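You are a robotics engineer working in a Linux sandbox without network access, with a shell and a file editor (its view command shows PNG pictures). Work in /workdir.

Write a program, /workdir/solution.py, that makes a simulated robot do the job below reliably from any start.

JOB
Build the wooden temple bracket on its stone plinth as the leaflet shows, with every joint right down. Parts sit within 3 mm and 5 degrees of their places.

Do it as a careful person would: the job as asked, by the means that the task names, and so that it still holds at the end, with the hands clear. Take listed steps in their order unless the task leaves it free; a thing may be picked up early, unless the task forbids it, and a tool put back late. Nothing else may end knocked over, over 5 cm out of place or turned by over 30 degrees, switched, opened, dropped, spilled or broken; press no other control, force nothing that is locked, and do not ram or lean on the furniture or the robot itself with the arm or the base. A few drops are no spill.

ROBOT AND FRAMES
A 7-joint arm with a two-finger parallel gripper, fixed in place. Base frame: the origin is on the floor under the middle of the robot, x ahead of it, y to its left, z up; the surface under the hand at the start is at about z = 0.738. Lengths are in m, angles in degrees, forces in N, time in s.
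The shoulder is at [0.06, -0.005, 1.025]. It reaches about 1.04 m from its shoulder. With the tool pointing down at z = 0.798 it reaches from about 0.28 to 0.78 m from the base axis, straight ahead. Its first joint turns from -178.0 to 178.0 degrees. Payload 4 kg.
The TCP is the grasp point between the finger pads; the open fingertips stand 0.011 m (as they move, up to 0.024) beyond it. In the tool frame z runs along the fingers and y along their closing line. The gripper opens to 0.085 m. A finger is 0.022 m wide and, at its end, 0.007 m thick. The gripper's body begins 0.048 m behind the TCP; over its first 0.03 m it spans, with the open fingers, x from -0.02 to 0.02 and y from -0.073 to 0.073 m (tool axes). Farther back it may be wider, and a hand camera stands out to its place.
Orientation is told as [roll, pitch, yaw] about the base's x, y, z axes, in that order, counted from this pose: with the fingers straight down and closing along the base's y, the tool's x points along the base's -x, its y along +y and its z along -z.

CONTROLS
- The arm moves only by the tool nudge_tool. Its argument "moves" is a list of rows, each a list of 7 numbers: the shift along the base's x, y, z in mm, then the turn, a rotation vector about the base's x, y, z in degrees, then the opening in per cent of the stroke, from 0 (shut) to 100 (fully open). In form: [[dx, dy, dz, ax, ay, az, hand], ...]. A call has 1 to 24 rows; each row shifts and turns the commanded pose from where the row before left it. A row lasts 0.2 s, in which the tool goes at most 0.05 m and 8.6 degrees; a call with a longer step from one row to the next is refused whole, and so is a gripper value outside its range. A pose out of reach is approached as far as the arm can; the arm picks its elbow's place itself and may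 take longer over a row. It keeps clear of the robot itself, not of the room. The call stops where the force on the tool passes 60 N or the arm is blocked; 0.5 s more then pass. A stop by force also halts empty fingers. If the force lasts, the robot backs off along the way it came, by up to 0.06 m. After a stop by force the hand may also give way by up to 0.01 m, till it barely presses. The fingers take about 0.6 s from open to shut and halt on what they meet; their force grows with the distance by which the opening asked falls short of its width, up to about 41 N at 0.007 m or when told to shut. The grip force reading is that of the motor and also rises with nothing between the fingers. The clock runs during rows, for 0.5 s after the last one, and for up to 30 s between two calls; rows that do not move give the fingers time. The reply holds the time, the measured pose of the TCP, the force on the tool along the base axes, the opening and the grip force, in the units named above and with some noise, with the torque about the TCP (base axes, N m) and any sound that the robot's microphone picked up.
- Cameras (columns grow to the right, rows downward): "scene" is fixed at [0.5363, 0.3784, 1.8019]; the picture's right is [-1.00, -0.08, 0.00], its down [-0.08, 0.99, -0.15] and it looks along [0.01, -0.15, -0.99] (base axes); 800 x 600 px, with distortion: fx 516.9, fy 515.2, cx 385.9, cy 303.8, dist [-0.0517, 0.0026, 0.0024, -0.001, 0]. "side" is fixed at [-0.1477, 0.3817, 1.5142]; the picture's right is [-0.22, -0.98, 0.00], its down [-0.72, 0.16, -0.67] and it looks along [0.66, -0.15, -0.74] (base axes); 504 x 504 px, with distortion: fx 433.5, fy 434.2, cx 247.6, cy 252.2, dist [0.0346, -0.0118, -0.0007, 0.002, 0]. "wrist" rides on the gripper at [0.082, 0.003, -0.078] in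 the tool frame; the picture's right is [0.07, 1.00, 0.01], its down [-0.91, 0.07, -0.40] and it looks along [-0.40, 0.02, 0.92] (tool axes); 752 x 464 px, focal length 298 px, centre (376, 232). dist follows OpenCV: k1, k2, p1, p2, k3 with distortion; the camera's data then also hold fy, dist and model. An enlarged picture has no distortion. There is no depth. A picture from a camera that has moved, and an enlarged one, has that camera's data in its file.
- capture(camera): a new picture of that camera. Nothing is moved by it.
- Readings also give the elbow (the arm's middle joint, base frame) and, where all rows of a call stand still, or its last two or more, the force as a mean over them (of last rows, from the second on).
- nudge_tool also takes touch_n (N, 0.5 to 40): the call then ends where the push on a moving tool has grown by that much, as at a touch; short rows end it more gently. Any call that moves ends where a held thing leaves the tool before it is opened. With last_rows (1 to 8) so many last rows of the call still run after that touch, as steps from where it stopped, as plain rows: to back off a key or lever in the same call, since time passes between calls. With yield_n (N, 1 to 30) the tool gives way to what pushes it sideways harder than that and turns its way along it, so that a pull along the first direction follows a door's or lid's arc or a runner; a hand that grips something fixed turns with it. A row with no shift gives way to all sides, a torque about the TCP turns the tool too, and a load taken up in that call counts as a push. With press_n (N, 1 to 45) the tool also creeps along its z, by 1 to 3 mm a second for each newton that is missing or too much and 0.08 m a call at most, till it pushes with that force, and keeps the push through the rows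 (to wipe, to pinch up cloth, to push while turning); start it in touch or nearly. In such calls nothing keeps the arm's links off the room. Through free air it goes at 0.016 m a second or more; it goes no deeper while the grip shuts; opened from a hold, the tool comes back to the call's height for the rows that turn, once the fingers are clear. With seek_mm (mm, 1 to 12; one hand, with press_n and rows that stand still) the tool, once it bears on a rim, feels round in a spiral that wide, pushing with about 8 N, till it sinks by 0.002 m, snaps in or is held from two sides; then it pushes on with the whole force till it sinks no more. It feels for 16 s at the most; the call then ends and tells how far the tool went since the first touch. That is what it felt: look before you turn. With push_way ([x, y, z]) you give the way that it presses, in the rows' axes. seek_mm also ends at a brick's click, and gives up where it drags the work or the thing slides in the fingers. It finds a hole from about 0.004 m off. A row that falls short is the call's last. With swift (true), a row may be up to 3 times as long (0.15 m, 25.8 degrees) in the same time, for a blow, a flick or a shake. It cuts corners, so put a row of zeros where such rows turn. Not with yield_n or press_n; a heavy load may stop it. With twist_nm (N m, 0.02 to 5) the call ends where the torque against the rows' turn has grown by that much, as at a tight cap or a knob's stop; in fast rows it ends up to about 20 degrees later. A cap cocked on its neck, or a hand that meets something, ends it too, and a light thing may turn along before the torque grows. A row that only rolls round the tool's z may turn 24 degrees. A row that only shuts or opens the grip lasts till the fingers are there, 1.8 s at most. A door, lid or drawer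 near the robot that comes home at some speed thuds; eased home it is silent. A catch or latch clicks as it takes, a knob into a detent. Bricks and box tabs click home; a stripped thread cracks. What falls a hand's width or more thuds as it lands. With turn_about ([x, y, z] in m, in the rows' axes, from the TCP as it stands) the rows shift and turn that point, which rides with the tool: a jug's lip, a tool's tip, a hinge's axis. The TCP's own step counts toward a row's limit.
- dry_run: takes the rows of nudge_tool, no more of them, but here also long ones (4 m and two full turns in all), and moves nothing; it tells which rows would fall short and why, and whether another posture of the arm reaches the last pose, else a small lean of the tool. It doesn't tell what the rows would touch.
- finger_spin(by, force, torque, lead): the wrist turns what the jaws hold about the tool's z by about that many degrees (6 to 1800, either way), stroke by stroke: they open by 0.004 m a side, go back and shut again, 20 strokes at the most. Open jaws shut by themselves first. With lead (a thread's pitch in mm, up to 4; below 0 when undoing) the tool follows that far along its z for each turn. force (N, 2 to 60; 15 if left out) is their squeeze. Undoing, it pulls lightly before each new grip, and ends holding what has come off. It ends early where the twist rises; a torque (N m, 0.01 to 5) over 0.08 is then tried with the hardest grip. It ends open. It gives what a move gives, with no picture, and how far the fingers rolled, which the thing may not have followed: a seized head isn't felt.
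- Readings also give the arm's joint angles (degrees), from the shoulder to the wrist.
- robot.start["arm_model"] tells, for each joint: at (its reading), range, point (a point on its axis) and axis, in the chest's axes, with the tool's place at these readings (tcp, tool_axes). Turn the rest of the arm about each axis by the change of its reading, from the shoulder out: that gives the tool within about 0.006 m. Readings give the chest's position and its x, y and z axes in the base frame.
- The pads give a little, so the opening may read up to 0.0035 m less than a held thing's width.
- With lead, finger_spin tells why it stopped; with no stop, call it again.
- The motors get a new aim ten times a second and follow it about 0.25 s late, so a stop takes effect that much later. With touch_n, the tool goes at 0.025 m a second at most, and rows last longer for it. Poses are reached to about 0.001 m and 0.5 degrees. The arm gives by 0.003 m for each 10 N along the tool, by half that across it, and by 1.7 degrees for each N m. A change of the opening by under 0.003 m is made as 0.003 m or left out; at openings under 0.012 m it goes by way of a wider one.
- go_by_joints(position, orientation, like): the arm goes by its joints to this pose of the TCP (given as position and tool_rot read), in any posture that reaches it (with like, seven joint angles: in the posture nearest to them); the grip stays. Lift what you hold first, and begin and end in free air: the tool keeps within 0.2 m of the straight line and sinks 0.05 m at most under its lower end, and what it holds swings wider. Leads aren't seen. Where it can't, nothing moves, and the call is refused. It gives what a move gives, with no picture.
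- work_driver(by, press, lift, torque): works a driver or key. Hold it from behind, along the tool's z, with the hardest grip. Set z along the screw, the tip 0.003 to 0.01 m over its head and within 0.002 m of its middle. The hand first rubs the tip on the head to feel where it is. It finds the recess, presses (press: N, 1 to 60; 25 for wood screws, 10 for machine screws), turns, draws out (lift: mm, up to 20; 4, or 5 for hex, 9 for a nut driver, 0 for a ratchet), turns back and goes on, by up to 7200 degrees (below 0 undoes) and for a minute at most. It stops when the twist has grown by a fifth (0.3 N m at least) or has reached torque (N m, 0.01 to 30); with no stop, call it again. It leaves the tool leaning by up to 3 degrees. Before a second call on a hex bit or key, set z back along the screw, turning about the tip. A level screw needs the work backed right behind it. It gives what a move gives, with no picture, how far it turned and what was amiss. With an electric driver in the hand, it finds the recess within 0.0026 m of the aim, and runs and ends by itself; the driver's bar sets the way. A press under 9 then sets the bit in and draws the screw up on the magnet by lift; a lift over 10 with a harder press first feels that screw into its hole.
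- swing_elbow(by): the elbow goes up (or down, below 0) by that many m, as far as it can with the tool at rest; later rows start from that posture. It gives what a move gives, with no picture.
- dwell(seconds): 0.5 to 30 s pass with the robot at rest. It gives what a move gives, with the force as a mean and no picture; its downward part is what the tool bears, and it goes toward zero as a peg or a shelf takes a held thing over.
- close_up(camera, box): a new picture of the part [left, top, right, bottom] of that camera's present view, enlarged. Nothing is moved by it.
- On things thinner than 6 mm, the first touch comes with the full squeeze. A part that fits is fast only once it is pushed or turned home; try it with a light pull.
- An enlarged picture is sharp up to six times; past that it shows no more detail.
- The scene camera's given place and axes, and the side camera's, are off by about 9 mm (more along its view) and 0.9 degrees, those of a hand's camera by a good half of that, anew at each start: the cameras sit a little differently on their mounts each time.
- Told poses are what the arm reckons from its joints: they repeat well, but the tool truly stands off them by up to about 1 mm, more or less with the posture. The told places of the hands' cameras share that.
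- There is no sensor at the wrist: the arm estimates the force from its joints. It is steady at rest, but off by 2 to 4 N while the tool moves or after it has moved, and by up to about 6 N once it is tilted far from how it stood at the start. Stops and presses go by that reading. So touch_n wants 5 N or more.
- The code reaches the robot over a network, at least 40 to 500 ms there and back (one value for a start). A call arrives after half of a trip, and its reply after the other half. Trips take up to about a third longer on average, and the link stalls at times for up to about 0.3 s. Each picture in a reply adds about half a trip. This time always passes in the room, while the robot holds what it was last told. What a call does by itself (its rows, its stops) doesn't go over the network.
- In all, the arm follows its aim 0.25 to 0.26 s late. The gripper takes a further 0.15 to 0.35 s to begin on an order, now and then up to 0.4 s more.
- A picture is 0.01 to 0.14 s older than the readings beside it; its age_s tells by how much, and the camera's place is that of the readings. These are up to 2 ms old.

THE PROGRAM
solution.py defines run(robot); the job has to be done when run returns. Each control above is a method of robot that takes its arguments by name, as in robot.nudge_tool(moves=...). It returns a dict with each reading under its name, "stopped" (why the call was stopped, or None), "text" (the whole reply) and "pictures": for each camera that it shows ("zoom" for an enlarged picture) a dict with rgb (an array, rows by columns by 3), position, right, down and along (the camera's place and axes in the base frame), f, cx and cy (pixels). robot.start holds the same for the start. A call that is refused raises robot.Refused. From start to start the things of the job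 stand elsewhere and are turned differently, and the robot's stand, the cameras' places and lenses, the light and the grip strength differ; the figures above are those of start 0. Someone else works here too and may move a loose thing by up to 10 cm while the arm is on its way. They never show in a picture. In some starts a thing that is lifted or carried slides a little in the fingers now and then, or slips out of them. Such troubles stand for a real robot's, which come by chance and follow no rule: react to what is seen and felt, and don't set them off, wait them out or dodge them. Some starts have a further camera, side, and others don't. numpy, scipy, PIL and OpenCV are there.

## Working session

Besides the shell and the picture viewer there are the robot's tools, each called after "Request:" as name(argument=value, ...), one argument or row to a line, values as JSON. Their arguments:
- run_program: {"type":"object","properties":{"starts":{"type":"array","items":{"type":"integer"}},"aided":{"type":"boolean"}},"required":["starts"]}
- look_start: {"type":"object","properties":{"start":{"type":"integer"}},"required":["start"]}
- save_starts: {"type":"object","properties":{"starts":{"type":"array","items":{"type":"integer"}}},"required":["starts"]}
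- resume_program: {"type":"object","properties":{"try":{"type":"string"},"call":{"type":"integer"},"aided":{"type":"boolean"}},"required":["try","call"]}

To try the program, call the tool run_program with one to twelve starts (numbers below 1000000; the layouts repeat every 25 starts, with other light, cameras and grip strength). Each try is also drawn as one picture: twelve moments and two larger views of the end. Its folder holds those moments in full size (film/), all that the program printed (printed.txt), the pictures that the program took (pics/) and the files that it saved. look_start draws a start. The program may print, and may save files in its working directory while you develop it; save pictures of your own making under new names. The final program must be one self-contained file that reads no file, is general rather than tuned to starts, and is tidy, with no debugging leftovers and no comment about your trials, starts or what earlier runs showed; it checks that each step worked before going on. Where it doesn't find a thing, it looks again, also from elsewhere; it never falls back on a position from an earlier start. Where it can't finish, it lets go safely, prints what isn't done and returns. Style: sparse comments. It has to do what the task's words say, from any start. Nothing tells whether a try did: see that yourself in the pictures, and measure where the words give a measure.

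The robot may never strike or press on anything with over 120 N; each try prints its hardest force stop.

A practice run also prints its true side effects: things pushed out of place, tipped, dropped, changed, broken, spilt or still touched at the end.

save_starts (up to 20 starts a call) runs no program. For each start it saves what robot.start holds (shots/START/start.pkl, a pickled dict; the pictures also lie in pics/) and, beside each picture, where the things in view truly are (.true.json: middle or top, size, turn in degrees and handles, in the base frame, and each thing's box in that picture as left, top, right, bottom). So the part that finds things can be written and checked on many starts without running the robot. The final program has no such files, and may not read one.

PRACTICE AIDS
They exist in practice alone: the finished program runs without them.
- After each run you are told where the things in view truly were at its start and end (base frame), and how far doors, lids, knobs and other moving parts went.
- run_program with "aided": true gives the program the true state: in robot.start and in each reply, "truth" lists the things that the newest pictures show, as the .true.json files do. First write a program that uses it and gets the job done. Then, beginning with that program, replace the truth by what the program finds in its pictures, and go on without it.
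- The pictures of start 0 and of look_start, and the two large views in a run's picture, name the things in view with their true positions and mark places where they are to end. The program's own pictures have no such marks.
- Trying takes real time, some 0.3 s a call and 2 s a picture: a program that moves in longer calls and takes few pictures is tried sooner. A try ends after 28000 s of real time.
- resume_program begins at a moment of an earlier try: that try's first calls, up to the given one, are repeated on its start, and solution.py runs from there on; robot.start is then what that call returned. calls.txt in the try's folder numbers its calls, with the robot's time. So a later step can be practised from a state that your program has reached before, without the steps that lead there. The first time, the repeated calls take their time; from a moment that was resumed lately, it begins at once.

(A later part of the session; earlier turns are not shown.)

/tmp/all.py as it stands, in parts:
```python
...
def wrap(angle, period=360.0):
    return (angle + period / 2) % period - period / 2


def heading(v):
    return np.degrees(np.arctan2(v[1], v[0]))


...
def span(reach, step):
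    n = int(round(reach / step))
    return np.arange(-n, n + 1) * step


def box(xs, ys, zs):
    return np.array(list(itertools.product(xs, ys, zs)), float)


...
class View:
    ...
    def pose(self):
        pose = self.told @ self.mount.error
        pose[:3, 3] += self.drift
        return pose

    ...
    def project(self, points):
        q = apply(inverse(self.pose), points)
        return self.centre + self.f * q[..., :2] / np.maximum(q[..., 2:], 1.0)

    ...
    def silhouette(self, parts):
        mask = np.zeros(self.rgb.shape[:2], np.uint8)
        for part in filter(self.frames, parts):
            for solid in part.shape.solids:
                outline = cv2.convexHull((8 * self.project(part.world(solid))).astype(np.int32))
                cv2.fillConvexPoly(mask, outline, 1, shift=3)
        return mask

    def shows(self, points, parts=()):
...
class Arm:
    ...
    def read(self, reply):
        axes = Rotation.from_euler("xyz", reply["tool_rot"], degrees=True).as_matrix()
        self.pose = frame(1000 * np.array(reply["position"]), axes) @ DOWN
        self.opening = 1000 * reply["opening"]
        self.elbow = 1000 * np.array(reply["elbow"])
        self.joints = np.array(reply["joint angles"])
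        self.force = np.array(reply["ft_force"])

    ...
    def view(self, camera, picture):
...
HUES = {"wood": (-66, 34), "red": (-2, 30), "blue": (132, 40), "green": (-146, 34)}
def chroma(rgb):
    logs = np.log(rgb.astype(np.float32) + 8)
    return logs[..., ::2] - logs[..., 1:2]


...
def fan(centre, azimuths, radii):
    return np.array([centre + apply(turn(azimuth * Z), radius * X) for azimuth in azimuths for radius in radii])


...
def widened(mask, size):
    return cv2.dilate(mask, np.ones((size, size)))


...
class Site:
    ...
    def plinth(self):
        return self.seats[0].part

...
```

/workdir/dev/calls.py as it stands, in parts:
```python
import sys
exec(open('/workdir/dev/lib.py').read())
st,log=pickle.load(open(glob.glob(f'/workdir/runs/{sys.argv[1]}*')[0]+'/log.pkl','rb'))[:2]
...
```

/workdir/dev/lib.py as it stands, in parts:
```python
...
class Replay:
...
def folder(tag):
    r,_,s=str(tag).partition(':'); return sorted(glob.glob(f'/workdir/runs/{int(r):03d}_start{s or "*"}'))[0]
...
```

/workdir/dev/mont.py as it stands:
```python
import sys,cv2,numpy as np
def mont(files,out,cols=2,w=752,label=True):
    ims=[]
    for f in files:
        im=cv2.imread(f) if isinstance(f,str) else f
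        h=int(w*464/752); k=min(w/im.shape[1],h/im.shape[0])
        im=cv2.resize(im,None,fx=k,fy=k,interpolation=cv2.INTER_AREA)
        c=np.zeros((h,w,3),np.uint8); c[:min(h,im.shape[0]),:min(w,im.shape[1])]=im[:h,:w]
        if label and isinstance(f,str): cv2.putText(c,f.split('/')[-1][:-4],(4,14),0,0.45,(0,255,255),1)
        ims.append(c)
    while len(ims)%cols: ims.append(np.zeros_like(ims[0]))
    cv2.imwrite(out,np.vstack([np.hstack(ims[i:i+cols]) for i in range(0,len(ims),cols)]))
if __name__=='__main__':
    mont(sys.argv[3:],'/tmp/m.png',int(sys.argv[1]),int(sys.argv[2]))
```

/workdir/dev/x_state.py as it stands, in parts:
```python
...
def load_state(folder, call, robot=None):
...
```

View /tmp/m.png

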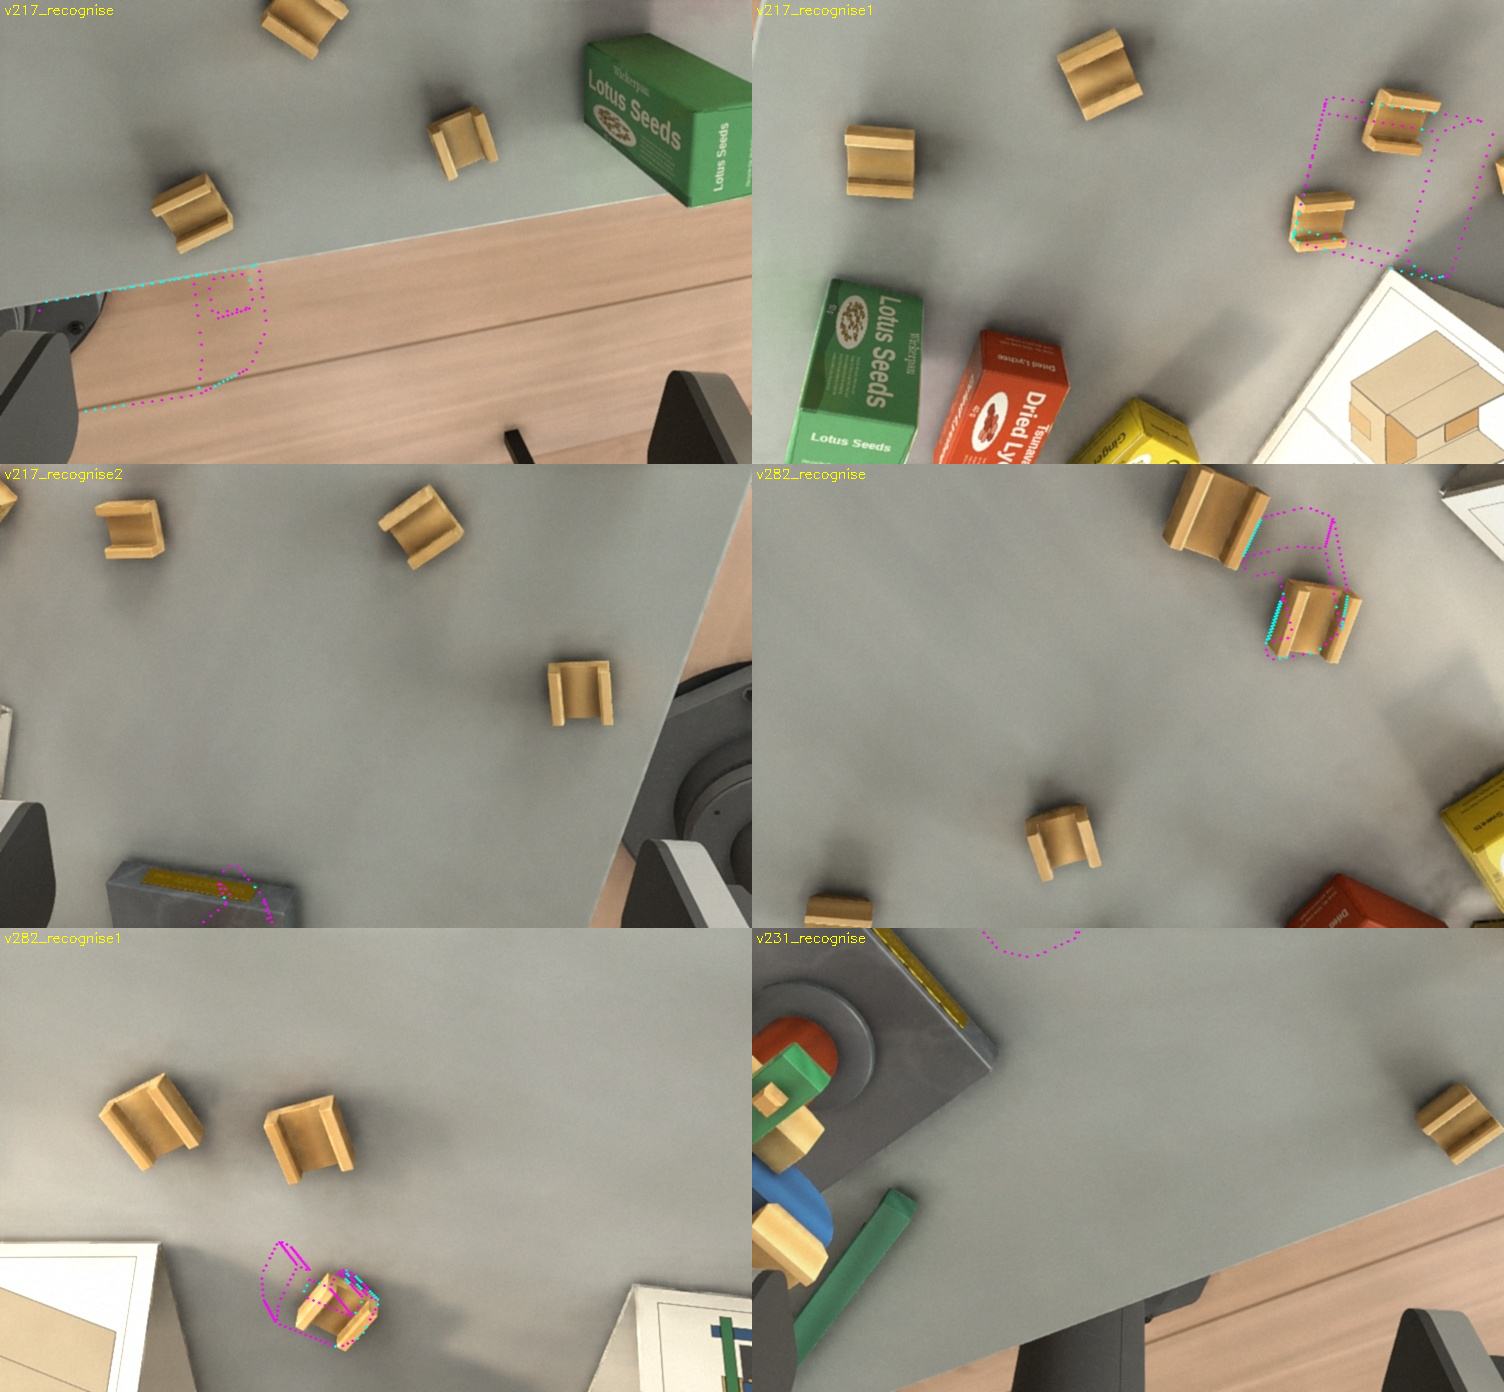

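View /tmp/m2.png

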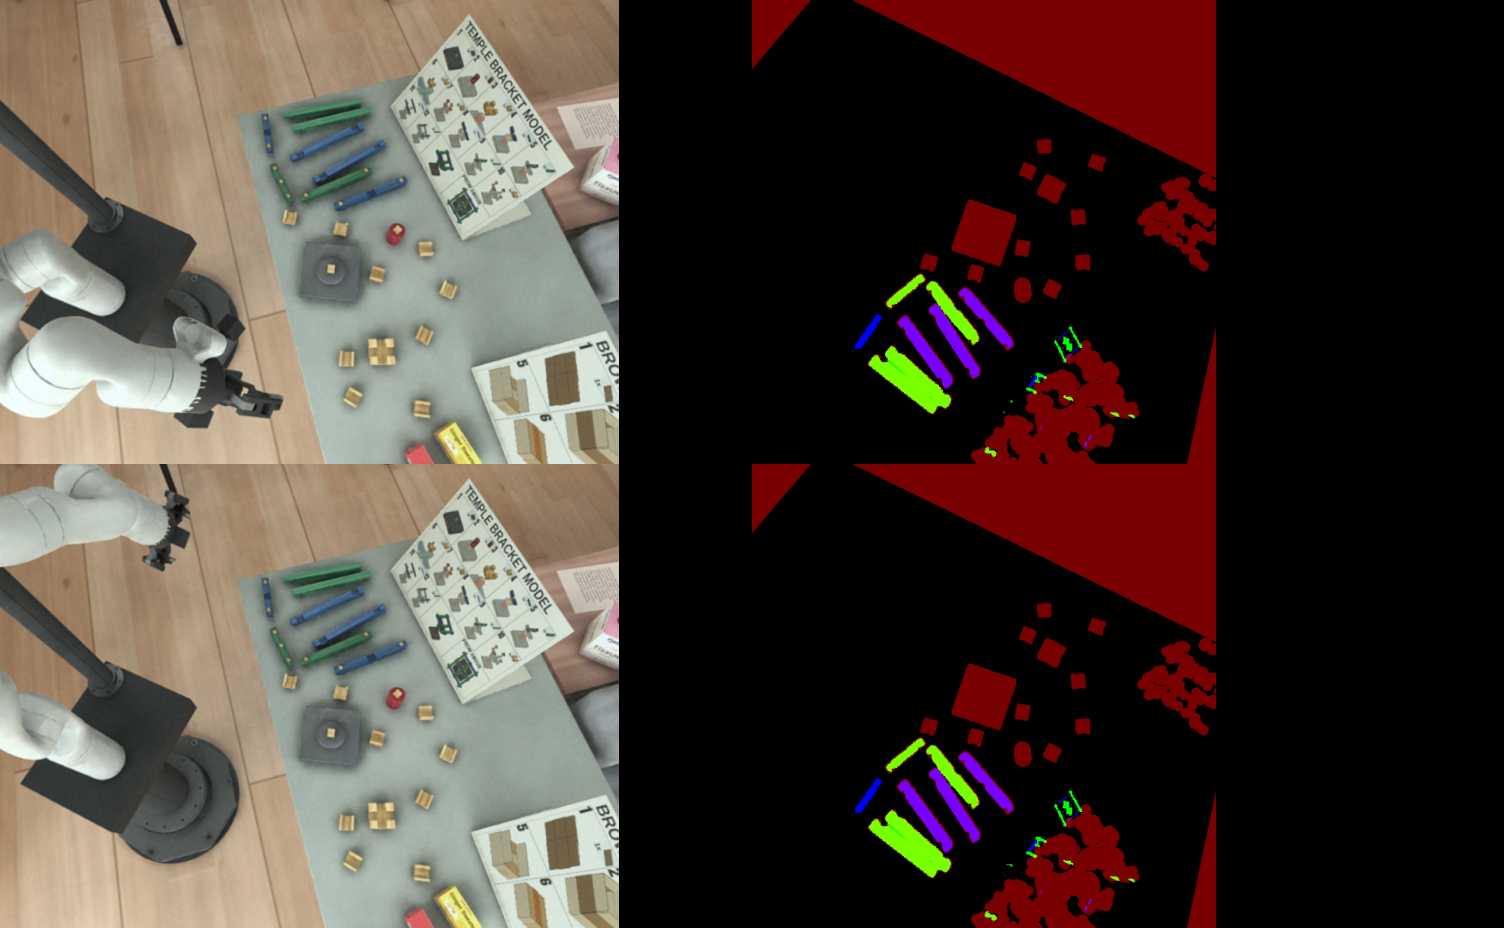

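```bash
cd /workdir; cat >> dev/lib.py <<'E'
def views_in(tag,a,z,call=None):
    """all pictures of calls a..z as views, with the builder state at call"""
    d=folder(tag); R=Replay(d); b=load_state(d,call or a,R); arm=b.arm
    files=list(R.files); V={}
    total=sum(len(r.get('pictures',{})) for _,_,r in R.log if not isinstance(r,str)); k=len(files)-total
    for n,(nm,kw,r) in enumerate(R.log,1):
        if isinstance(r,str): continue
        if 'position' in r and 'tool_rot' in r and 'elbow' in r and n<=z: arm.read(r)
        for c,p in r.get('pictures',{}).items():
            if a<=n<=z: V[n]=arm.view(kw['camera'],dict(p,rgb=cv2.imread(files[k])[...,::-1].copy())); V[n].cam=kw['camera']
            k+=1
    return b,V
E
cat > /tmp/t.py <<'E'
exec(open('/workdir/dev/lib.py').read())
def stats(c):
    h=heading(c.T); m=heading(np.median(c,0)); return 'hue %4.0f'%m+str(np.percentile(wrap(h-m),[5,95]).round())+' viv'+str(np.percentile(np.hypot(*c.T),[5,25,50,95]))
for s in (0,8,1,2,4,6):
    b,V=views_in(f'21:{s}',1,41,100)
    V=[v for v in V.values() if v.cam=='wrist'][-8:]
    print(s,b.grey)
    for col in HUES:
        C=[]
        for p in b.loose:
            if p.shape.colour==col:
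                for v in V:
                    m=cv2.erode(v.silhouette([p]),np.ones((5,5)))&(1-v.silhouette([q for q in b.parts if q is not p]))
                    if v.shows(p.bounds).all(): C.append(chroma(cv2.GaussianBlur(v.rgb,(0,0),1.2)[m>0])-b.grey)
        if C: print('  ',col,stats(np.vstack(C)))
    P=box(span(400,6),span(400,6),[0])+b.plinth.pose[:3,3]; P=P[b.area.find_simplex(P[:,:2])>=0]; C=[]
    for v in V:
        m=widened(v.silhouette(b.parts),9); q=v.project(P[v.shows(P)]).astype(int); q=q[m[q[:,1],q[:,0]]==0]
        C.append(chroma(cv2.GaussianBlur(v.rgb,(0,0),1.2)[q[:,1],q[:,0]])-b.grey)
    print('   table',np.percentile(np.hypot(*np.vstack(C).T),[50,90,97]))
    P=fan(np.r_[b.arm.shoulder[:2],b.table],b.bearing+span(40,1),range(250,350,5)); C=[]
    for v in V:
        q=v.project(P[v.shows(P)]).astype(int); C.append(chroma(cv2.GaussianBlur(v.rgb,(0,0),1.2)[q[:,1],q[:,0]])-b.grey)
    C=np.vstack(C); print('   floor',stats(C[np.hypot(*C.T)>.15]))
E
python /tmp/t.py
```

```text
0 [-0.08 -0.12]
   wood hue  -55[-3.  6.] viv[0.27 0.34 0.38 0.49]
   blue hue  121[-45.  16.] viv[0.05 0.36 0.39 0.49]
   green hue -146[-119.   90.] viv[0.01 0.36 0.46 0.66]
   table [0.02 0.09 0.45]
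   floor hue  -30[-4. 10.] viv[0.17 0.21 0.23 0.28]
8 [ 0.03 -0.04]
   wood hue  -68[-2.  3.] viv[0.36 0.43 0.46 0.57]
   red hue  -26[-41.  10.] viv[0.5  0.65 0.91 1.13]
   blue hue  135[-6.  8.] viv[0.31 0.46 0.49 0.55]
   green hue -140[-106.   80.] viv[0.02 0.03 0.57 0.75]
   table [0.01 0.04 0.55]
   floor hue  -65[-3. 43.] viv[0.18 0.29 0.34 0.52]
1 [-0.06 -0.09]
   wood hue  -66[-3.  3.] viv[0.31 0.36 0.39 0.5 ]
   blue hue  138[-12. 145.] viv[0.04 0.38 0.42 0.51]
   green hue -143[-8. 83.] viv[0.03 0.49 0.56 0.67]
   table [0.01 0.02 0.03]
   floor hue  -14[-52.   5.] viv[0.18 0.29 0.32 0.41]
2 [-0.06 -0.07]
   wood hue  -53[-4.  4.] viv[0.34 0.39 0.42 0.53]
   blue hue  130[-9.  7.] viv[0.24 0.43 0.47 0.54]
   green hue -118[-68. 116.] viv[0.   0.01 0.02 0.64]
   table [0.01 0.38 0.64]
   floor hue  -47[-6. 19.] viv[0.17 0.26 0.34 0.52]
4 [-0.03  0.06]
   wood hue  -54[-2.  3.] viv[0.33 0.38 0.41 0.5 ]
   blue hue  134[-97.   4.] viv[0.05 0.43 0.47 0.52]
   green hue -143[-4. 84.] viv[0.29 0.35 0.44 0.5 ]
   table [0.01 0.03 0.1 ]
   floor hue  -30[-3.  8.] viv[0.21 0.24 0.29 0.39]
6 [-0.05 -0.06]
   wood hue  -63[-3.  3.] viv[0.3  0.38 0.42 0.55]
   blue hue  131[-135.    6.] viv[0.03 0.37 0.4  0.47]
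   green hue -150[-2. 61.] viv[0.24 0.47 0.49 0.69]
   table [0.01 0.02 0.4 ]
   floor hue  -30[-12.  42.] viv[0.17 0.22 0.29 0.41]
```

```bash
cd /workdir/runs; for s in 8 1 2 6; do echo "#### $s"; grep -E '!!|TROUBLE|FOUND|staging|recognise|examine|opening|drag|gone|INSPECT|via|make room' 021_start$s/debug.txt | cut -c1-150 | awk '!/recognise/ || !s[$1]++'; done
```

```text
#### 8
 57   63   69 examine [ 660.18 -192.55  747.34] (grooved block)
 71  106   92 recognise 3433 ((0.81 0) (0.81 0) (0.56 174) (0.52 175) (0.46 0) (0.37 58))
 71  106  107 FOUND grooved block [ 660.46 -193.09  747.44] 0.81 0.35 0.25
 71  106  113 === make room green beam
 71  106  113 === staging green beam [703.77 244.38 747.34] 0.00 ([ 430.61 -101.28  747.34] 0.00 7 13.66 15.00 [0. 0. 1.])
131  221  191 TROUBLE short blue arm the hand was stopped on its way
132  223  192 opening 0.00 18.90 [471.8 368.  838.5]
132  223  192 examine [486.16 393.08 813.21] (short blue arm)
140  240  203 gone grooved block 0.68 320.00
147  258  216 recognise 15086 ((0.28 72) (0.24 88) (0.21 103) (0.20 90) (0.18 60) (0.18 90))
154  291  246 recognise 8350 ((0.21 89) (0.17 63) (0.15 69) (0.14 78) (0.13 92) (0.13 88))
161  324  281 recognise 7224 ((0.17 59) (0.16 74) (0.15 84) (0.15 74) (0.14 72) (0.14 93))
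168  356  311 recognise 7187 ((0.94 90) (0.13 90))
168  356  311 FOUND short blue arm [434.42 433.82 746.38] 0.94 89.99 0.20
168  356  311 examine [443.47 231.05 747.34] (grooved block)
175  375  321 gone small cross block 0.66 252.25
189  415  348 recognise 3385 ((0.83 0) (0.83 0) (0.64 0) (0.64 0) (0.56 176) (0.56 176))
189  415  377 FOUND grooved block [443.34 230.92 747.93] 0.83 0.37 0.73
196  463  408 recognise 20495 ((0.19 86) (0.19 86) (0.18 171) (0.16 93) (0.15 61) (0.15 69))
203  490  433 recognise 28013 ((0.20 90) (0.16 92) (0.16 161) (0.15 90) (0.14 83) (0.14 61))
203  490  448 examine [431.69  47.46 747.34] (small cross block)
224  557  484 recognise 2949 ((0.91 0) (0.91 0))
224  557  484 FOUND small cross block [431.64  47.38 747.6 ] 0.91 0.36 0.40
224  557  484 === staging short blue arm [434.42 433.82 746.29] 90.00 ([470.76 478.07 754.21] 50.00 7 6.00 0.00 [0. 0. 1.])
230  570  491 TROUBLE short blue arm the short blue arm did not come up
231  571  492 opening 0.00 25.30 [443.2 456.6 804.4]
231  571  492 examine [433.82 434.11 776.96] (short blue arm)
239  591  502 gone grooved block 0.68 183.50
246  610  515 recognise 42095 ((0.20 176) (0.18 64) (0.18 67) (0.17 75) (0.16 177) (0.13 91))
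253  645  548 recognise 30170 ((0.24 175) (0.23 175) (0.22 53) (0.22 73) (0.21 174) (0.18 70))
260  679  584 recognise 6140 ((0.24 85) (0.20 160) (0.16 162) (0.15 49) (0.14 84) (0.14 97))
267  711  610 recognise 7156 ((0.91 90) (0.13 106))
267  711  610 FOUND short blue arm [429.38 437.64 746.31] 0.91 90.13 0.12
267  711  610 examine [443.34 230.92 747.34] (grooved block)
274  729  620 gone small cross block 0.68 257.50
288  769  647 recognise 3346 ((0.89 0) (0.89 0) (0.68 0) (0.68 0) (0.60 176) (0.60 176))
288  769  647 FOUND grooved block [443.43 230.72 747.39] 0.89 0.27 0.15
295  796  667 recognise 21862 ((0.19 85) (0.19 85) (0.18 171) (0.17 90) (0.17 56) (0.16 97))
302  822  689 recognise 27975 ((0.19 92) (0.18 99) (0.18 89) (0.16 90) (0.15 61) (0.15 161))
302  822  697 examine [431.64  47.38 747.34] (small cross block)
324  888  731 recognise 2945 ((0.87 0) (0.86 0))
324  888  731 FOUND small cross block [431.63  47.36 747.29] 0.87 0.40 0.22
324  888  731 === staging short blue arm [429.38 437.64 746.29] 90.00 ([470.76 478.07 754.21] 50.00 7 6.00 0.00 [0. 0. 1.])
337  913  747 examine [470.76 478.07 754.21] (short blue arm)
353  953  768 recognise 6804 ((0.72 89) (0.13 93))
353  953  769 FOUND short blue arm [464.86 483.57 746.62] 0.73 89.34 0.65
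353  953  769 === staging short blue arm [464.86 483.57 746.29] 90.00 ([470.76 478.07 754.21] 50.00 7 6.00 0.00 [0. 0. 1.])
366  977  787 examine [470.76 478.07 754.21] (short blue arm)
381 1012  807 recognise 5238 ((0.89 1) (0.12 72) (0.11 108))
381 1012  807 FOUND short blue arm [483.16 468.67 752.85] 0.89 0.66 0.47
695 1457 1258 INSPECT [0.   1.58 1.39 1.44 1.58 1.64 1.61 1.35 1.8  0.79 1.27 1.56 1.75 0.63 1.59 1.31 2.02 1.   1.54 1.18]
#### 1
249  342  318 TROUBLE long green arm the long green arm can't be seated as it is held
250  344  319 opening 17.70 17.70 [556.2  64.3 949.8]
322  454  425 TROUBLE grooved block the grooved block is not where it was
322  454  425 examine [ 617.84 -268.94  744.13] (grooved block)
337  492  452 recognise 2974 ((0.85 0) (0.85 0) (0.58 176) (0.56 174) (0.53 1) (0.42 170))
337  492  452 FOUND grooved block [ 662.43 -241.67  744.61] 0.85 0.28 0.58
462  675  622 INSPECT [0.   0.38 0.48 0.59 0.34 0.51 0.59 0.62 0.19 0.54 0.25 0.41 0.84 0.63 0.5  0.62 0.24 1.12 0.42 0.85]
#### 2
 55   67   78 === make room green beam
 55   67   78 === staging green beam [389.17 469.99 743.44] 0.00 ([332.58 396.42 743.44] 0.00 7 12.69 15.00 [0. 0. 1.])
 89  140  122 TROUBLE large cross block the large cross block is not where it was
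 89  140  122 examine [446.69 214.59 748.32] (large cross block)
112  198  154 recognise 13460 ((0.85 0) (0.85 0) (0.55 180) (0.55 180) (0.28 81) (0.27 80))
112  198  163 FOUND large cross block [478.55 295.56 748.31] 0.85 0.35 0.21
155  276  223 TROUBLE short green arm the short green arm can't be seated as it is held
156  278  225 opening 17.60 17.60 [486.5 417.6 914.8]
171  300  242 TROUBLE short green arm the short green arm can't be seated as it is held
172  302  243 opening 17.60 17.60 [485.8 416.6 914.6]
475  752  672 INSPECT [0.   1.14 0.81 0.99 0.85 0.7  1.47 0.81 0.26 1.22 0.54 0.61 1.77 0.78 1.15 1.63 1.87 1.45 2.32 0.12]
#### 6
117  194  154 TROUBLE short green arm the short green arm did not come up
118  195  155 opening 0.00 17.50 [190.6 392.4 793.2]
118  195  155 examine [207.57 377.18 769.86] (short green arm)
133  236  178 recognise 4187 ((0.93 1) (0.12 72) (0.10 92))
133  236  178 FOUND short green arm [206.13 377.83 756.72] 0.93 0.54 0.80
355  596  514 === staging blue beam [465.53 488.73 751.2 ] 0.00 ([424.71 198.45 751.2 ] 0.00 7 9.89 15.00 [0. 0. 1.])
448  771  679 INSPECT [0.   1.27 1.08 1.25 1.31 1.3  1.49 1.01 1.   0.86 1.05 0.76 1.43 0.51 0.62 0.94 0.37 0.66 2.41 0.09]
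472  816  721 INSPECT [0.   1.13 0.94 1.1  1.16 1.16 1.34 0.88 0.84 0.73 0.91 0.62 1.26 0.53 0.45 0.82 0.42 0.4  2.24 0.39]
```

```bash
cd /workdir/runs; grep -E 'SEATED|fitted' 021_start6/debug.txt | cut -c1-120; grep -E 'SEATED.*beam|fitted' 021_start2/debug.txt | cut -c1-120; grep -B5 -A3 "can't be seated" 021_start1/debug.txt 021_start2/debug.txt | cut -c22-200
```

```text
 73  117   97 SEATED column [ 0.19 -0.43  0.  ] -0.27
 90  147  121 SEATED large cross block [ 0.05 -0.29  0.  ] 0.38
109  179  146 SEATED short blue arm [-0.07 -0.33 -0.  ] 0.11
149  264  203 SEATED short green arm [ 0.08 -0.01 -0.  ] 0.27
166  290  228 SEATED small cross block [-0.09  0.04 -0.  ] -0.37
183  316  250 SEATED grooved block [-1.03 -0.55 -0.  ] -0.22
204  354  285 SEATED grooved block [-0.73  0.16 -0.  ] -0.13
224  385  314 SEATED grooved block [ 0.02 -0.2  -0.  ] 0.09
242  412  339 SEATED grooved block [-0.04 -0.15 -0.  ] 0.18
261  443  363 SEATED long blue arm [-0.32  0.15 -0.  ] -0.08
281  476  393 SEATED long green arm [-0.45  0.09 -0.  ] -0.29
299  503  419 SEATED grooved block [ 0.04  0.6  -0.  ] 0.38
319  535  449 SEATED grooved block [-0.02 -0.31 -0.  ] 0.33
337  566  480 SEATED grooved block [ 0.09  1.66 -0.  ] 0.15
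355  596  512 SEATED grooved block [ 0.17 -0.94 -0.  ] -0.46
385  652  559 SEATED blue beam [ 0.45  0.07 -0.  ] 1.65
404  690  592 SEATED blue beam [ 1.06 -0.18 -0.  ] 0.45
422  721  630 SEATED green beam [ 1.96  0.34 -0.  ] 0.54
440  754  669 SEATED green beam [ 0.2  -0.29 -0.  ] -0.07
448  771  679   fitted [-0.24  0.68 -0.  ] (0.56 0.67 0.93 0.85 0.93 0.77 0.88 0.85 0.92 0.80 0.83 0.88 0.91 0.83 0.89 0
464  797  711 SEATED green beam [-0.39 -0.15 -0.  ] -0.16
472  816  721   fitted [-0.43  0.24 -0.  ] (0.64 0.75 0.90 0.87 0.96 0.87 0.91 0.88 0.94 0.85 0.87 0.89 0.78 0.85 0.86 0
105  180  142   fitted [-0.46 -0.04  0.  ] (0.66 0.97)
410  645  559 SEATED blue beam [0.09 0.68 0.  ] -0.44
429  673  584 SEATED blue beam [ 0.95  0.29 -0.  ] -0.14
447  701  618 SEATED green beam [-0.6  -0.02 -0.  ] -0.03
467  733  662 SEATED green beam [ 0.46 -0.16 -0.  ] -0.98
475  752  672   fitted [-0.08  0.73 -0.  ] (0.63 0.87 0.85 0.88 0.77 0.86 0.89 0.87 0.87 0.87 0.91 0.94 0.94 0.88 0.92 0
242  328  307 locate long green arm [0.21 0.55 0.07] 0.98
245  333  309 gripped 17.70 17.77 [1.9 2.7 0.4]
249  342  318 held [-2.79 -0.06  3.42] [ 0.   -2.44  0.07] (0.92)
249  342  318 tower [-0.29 -0.25 -0.  ] 0.89 (0.96 1.00 1.00 0.93)
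249  342  318   sight ([-2.71 -0.57 36.21] [-0.15  2.18  0.12]) F [ 0.1  0.9 -2. ]
249  342  318 TROUBLE long green arm the long green arm can't be seated as it is held
250  344  319 opening 17.70 17.70 [556.2  64.3 949.8]
252  348  324 held [ 0.   -0.05  0.53] [ 0.01 -0.74 -0.01] (0.98)
256  354  328 === plan long green arm [441.11 191.09 749.07] (7 12.84 15.00 [16.89  0.   43.08])

148  263  212 locate short green arm [ 0.02  0.44 -0.07] 0.96
151  267  215 gripped 17.60 17.57 [-0.6  0.8  0.8]
155  276  223 held [-0.34  0.19 -1.06] [ 0.04 -0.13 -0.3 ] (0.99)
155  276  223 tower [-0.4  -0.15 -0.  ] 0.96 (0.99 0.95)
155  276  223   sight ([-0.14 -1.24 40.86] [ 0.   -0.15  0.59]) F [-2.2  2.1  1.1]
155  276  223 TROUBLE short green arm the short green arm can't be seated as it is held
156  278  225 opening 17.60 17.60 [486.5 417.6 914.8]
158  281  229 held [ 0.04  0.04 -0.01] [ 0.01  0.14 -0.01] (0.99)
162  288  233 === plan short green arm [572.84 256.45 748.32] (7 9.76 15.00 [15.92  0.   45.74])
165  290  235 locate short green arm [ 0.47 -0.05 -0.33] 0.96
168  295  237 gripped 17.60 17.57 [0.2 2.5 1.5]
171  300  242 held [-0.78  0.2   0.07] [-0.   -0.16 -0.11] (0.97)
171  300  242 tower [ 0.08  0.03 -0.  ] 0.96 (0.99 0.95)
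171  300  242   sight ([ 0.85 -0.05 38.97] [ 0.17 -0.26 -0.1 ]) F [-1.5  0.9 -0.1]
171  300  242 TROUBLE short green arm the short green arm can't be seated as it is held
172  302  243 opening 17.60 17.60 [485.8 416.6 914.6]
174  305  247 held [ 0.05 -0.   -0.09] [-0.01  0.13  0.  ] (0.99)
178  312  251 === plan short green arm [572.84 256.45 748.32] (7 9.76 15.00 [15.92 -0.   45.74])
```

```bash
cd /workdir/runs; awk '$1>=366 && $1<=441' 021_start6/debug.txt | grep -vE 'locate|gripped' | cut -c1-150
```

```text
367  621  531 === plan blue beam [424.71 198.45 751.2 ] (7 9.89 30.00 [-36.    -0.    21.36])
377  642  544 held [ 0.62  0.26 -0.  ] [-0.03 -0.92  0.08] (0.99)
377  642  544 tower [-0.6 -0.  -0. ] 0.93 (0.00)
377  642  544   sight ([-1.42  0.49 24.74] [-6.57 -0.13  3.99]) F [2.  0.7 1.1]
380  645  547 held [-0.1  -0.1   0.37] [-0.01  0.1   0.04] (0.96)
380  645  547   sight ([ 0.07 -0.3  10.75] [-6.06  0.53  3.5 ]) F [2.9 0.  1.6]
382  648  553 held [-0.14 -0.    0.36] [-0.01  0.07 -0.01] (0.98)
382  648  553   sight ([-0.07  0.3   0.23] [-5.58  0.6   3.47]) F [ 2.2 -0.5  6. ]
385  652  558 tower [-0.27 -0.   -0.  ] 0.92 (0.90 0.99)
385  652  559 SEATED blue beam [ 0.45  0.07 -0.  ] 1.65
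385  652  559 sits blue beam 0.92 117.25 [ 0.46 -0.29 -1.54] -0.76
385  652  559 === plan blue beam [368.96 501.59 751.2 ] (7 9.89 15.00 [-33.47   0.    28.59])
396  680  577 held [-0.15  0.13  0.35] [-0.01 -0.52 -0.01] (0.97)
396  680  577 tower [-0.27 -0.27 -0.  ] 0.91 (0.00)
396  680  578   sight ([ 1.66 -0.43 22.9 ] [ 0.11 -0.66  0.12]) F [0.3 1.7 0.5]
399  683  580 held [-0.03  0.02  0.37] [-0.    0.29  0.  ] (0.98)
399  683  580   sight ([-0.11  0.49 11.48] [0.02 0.15 0.12]) F [ 0.9 -0.7  3.3]
401  686  587 held [-0.03 -0.02  0.11] [-0.    0.08 -0.01] (0.96)
401  686  587   sight ([ 0.25 -0.15  0.86] [ 0.07 -0.24  0.12]) F [0.9 0.4 1.7]
404  690  592 tower [ 0.13 -0.06 -0.  ] 0.92 (0.98 0.98)
404  690  592 SEATED blue beam [ 1.06 -0.18 -0.  ] 0.45
404  690  592 sits blue beam 0.98 112.50 [ 0.02  0.03 -1.13] -0.04
404  690  592 === plan green beam [509.63 441.76 751.2 ] (7 12.86 15.00 [-32.7    0.    25.72])
414  710  606 held [-0.09  0.05  1.14] [-0.01 -0.2   0.06] (0.97)
414  710  606 tower [ 0.91 -0.1  -0.  ] 0.88 (0.00 0.85 0.99)
414  710  606   sight ([ 1.07 -1.69 34.47] [-0.02 -0.38 -0.42]) F [ 1.2 -0.6  2.2]
417  712  609 held [-0.03  0.   -0.14] [-0.    0.06  0.01] (1.00)
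417  712  609   sight ([ 0.61 -0.03 23.44] [-0.02 -0.29  0.04]) F [ 1.3 -0.1  3.1]
419  717  624 held [ 0.01  0.06 -0.19] [-0.    0.15 -0.01] (0.99)
419  717  624   sight ([ 1.69 -0.38 -0.79] [-0.2   0.02 -0.01]) F [ 0.3 -0.4  3.2]
422  721  630 tower [-0.22  0.03 -0.  ] 0.90 (0.93 1.00 0.90 1.00)
422  721  630 SEATED green beam [ 1.96  0.34 -0.  ] 0.54
422  721  630 sits green beam 0.94 99.00 [ 0.34  0.4  -1.92] -1.48
422  721  630 === plan green beam [352.17 619.98 751.2 ] (7 12.86 15.00 [-32.7    0.    25.72])
432  742  644 held [-0.27  0.2   0.33] [-0.   -0.33  0.07] (0.96)
432  742  644 tower [-0.25  0.83 -0.  ] 0.85 (0.00 0.90 1.00)
432  742  645   sight ([-0.15 -0.55 36.53] [0.11 0.51 0.12]) F [-0.6  0.6  2. ]
435  745  647 held [-0.   -0.01 -0.36] [-0.    0.07  0.01] (1.00)
435  745  647   sight ([ 0.17 -0.25 23.08] [0.17 0.03 0.03]) F [0.1 1.  2.3]
437  750  662 held [ 0.01  0.04 -0.07] [ 0.   -0.08 -0.03] (1.00)
437  750  662   sight ([-0.22 -0.63 -0.2 ] [ 0.18  0.08 -0.39]) F [-0.2  3.   3. ]
440  754  669 tower [ 0.3  -0.31 -0.  ] 0.88 (0.94 0.92 0.97 0.95)
440  754  669 SEATED green beam [ 0.2  -0.29 -0.  ] -0.07
440  754  669 sits green beam 1.00 96.00 [-0.27 -0.18 -1.06] -0.01
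```

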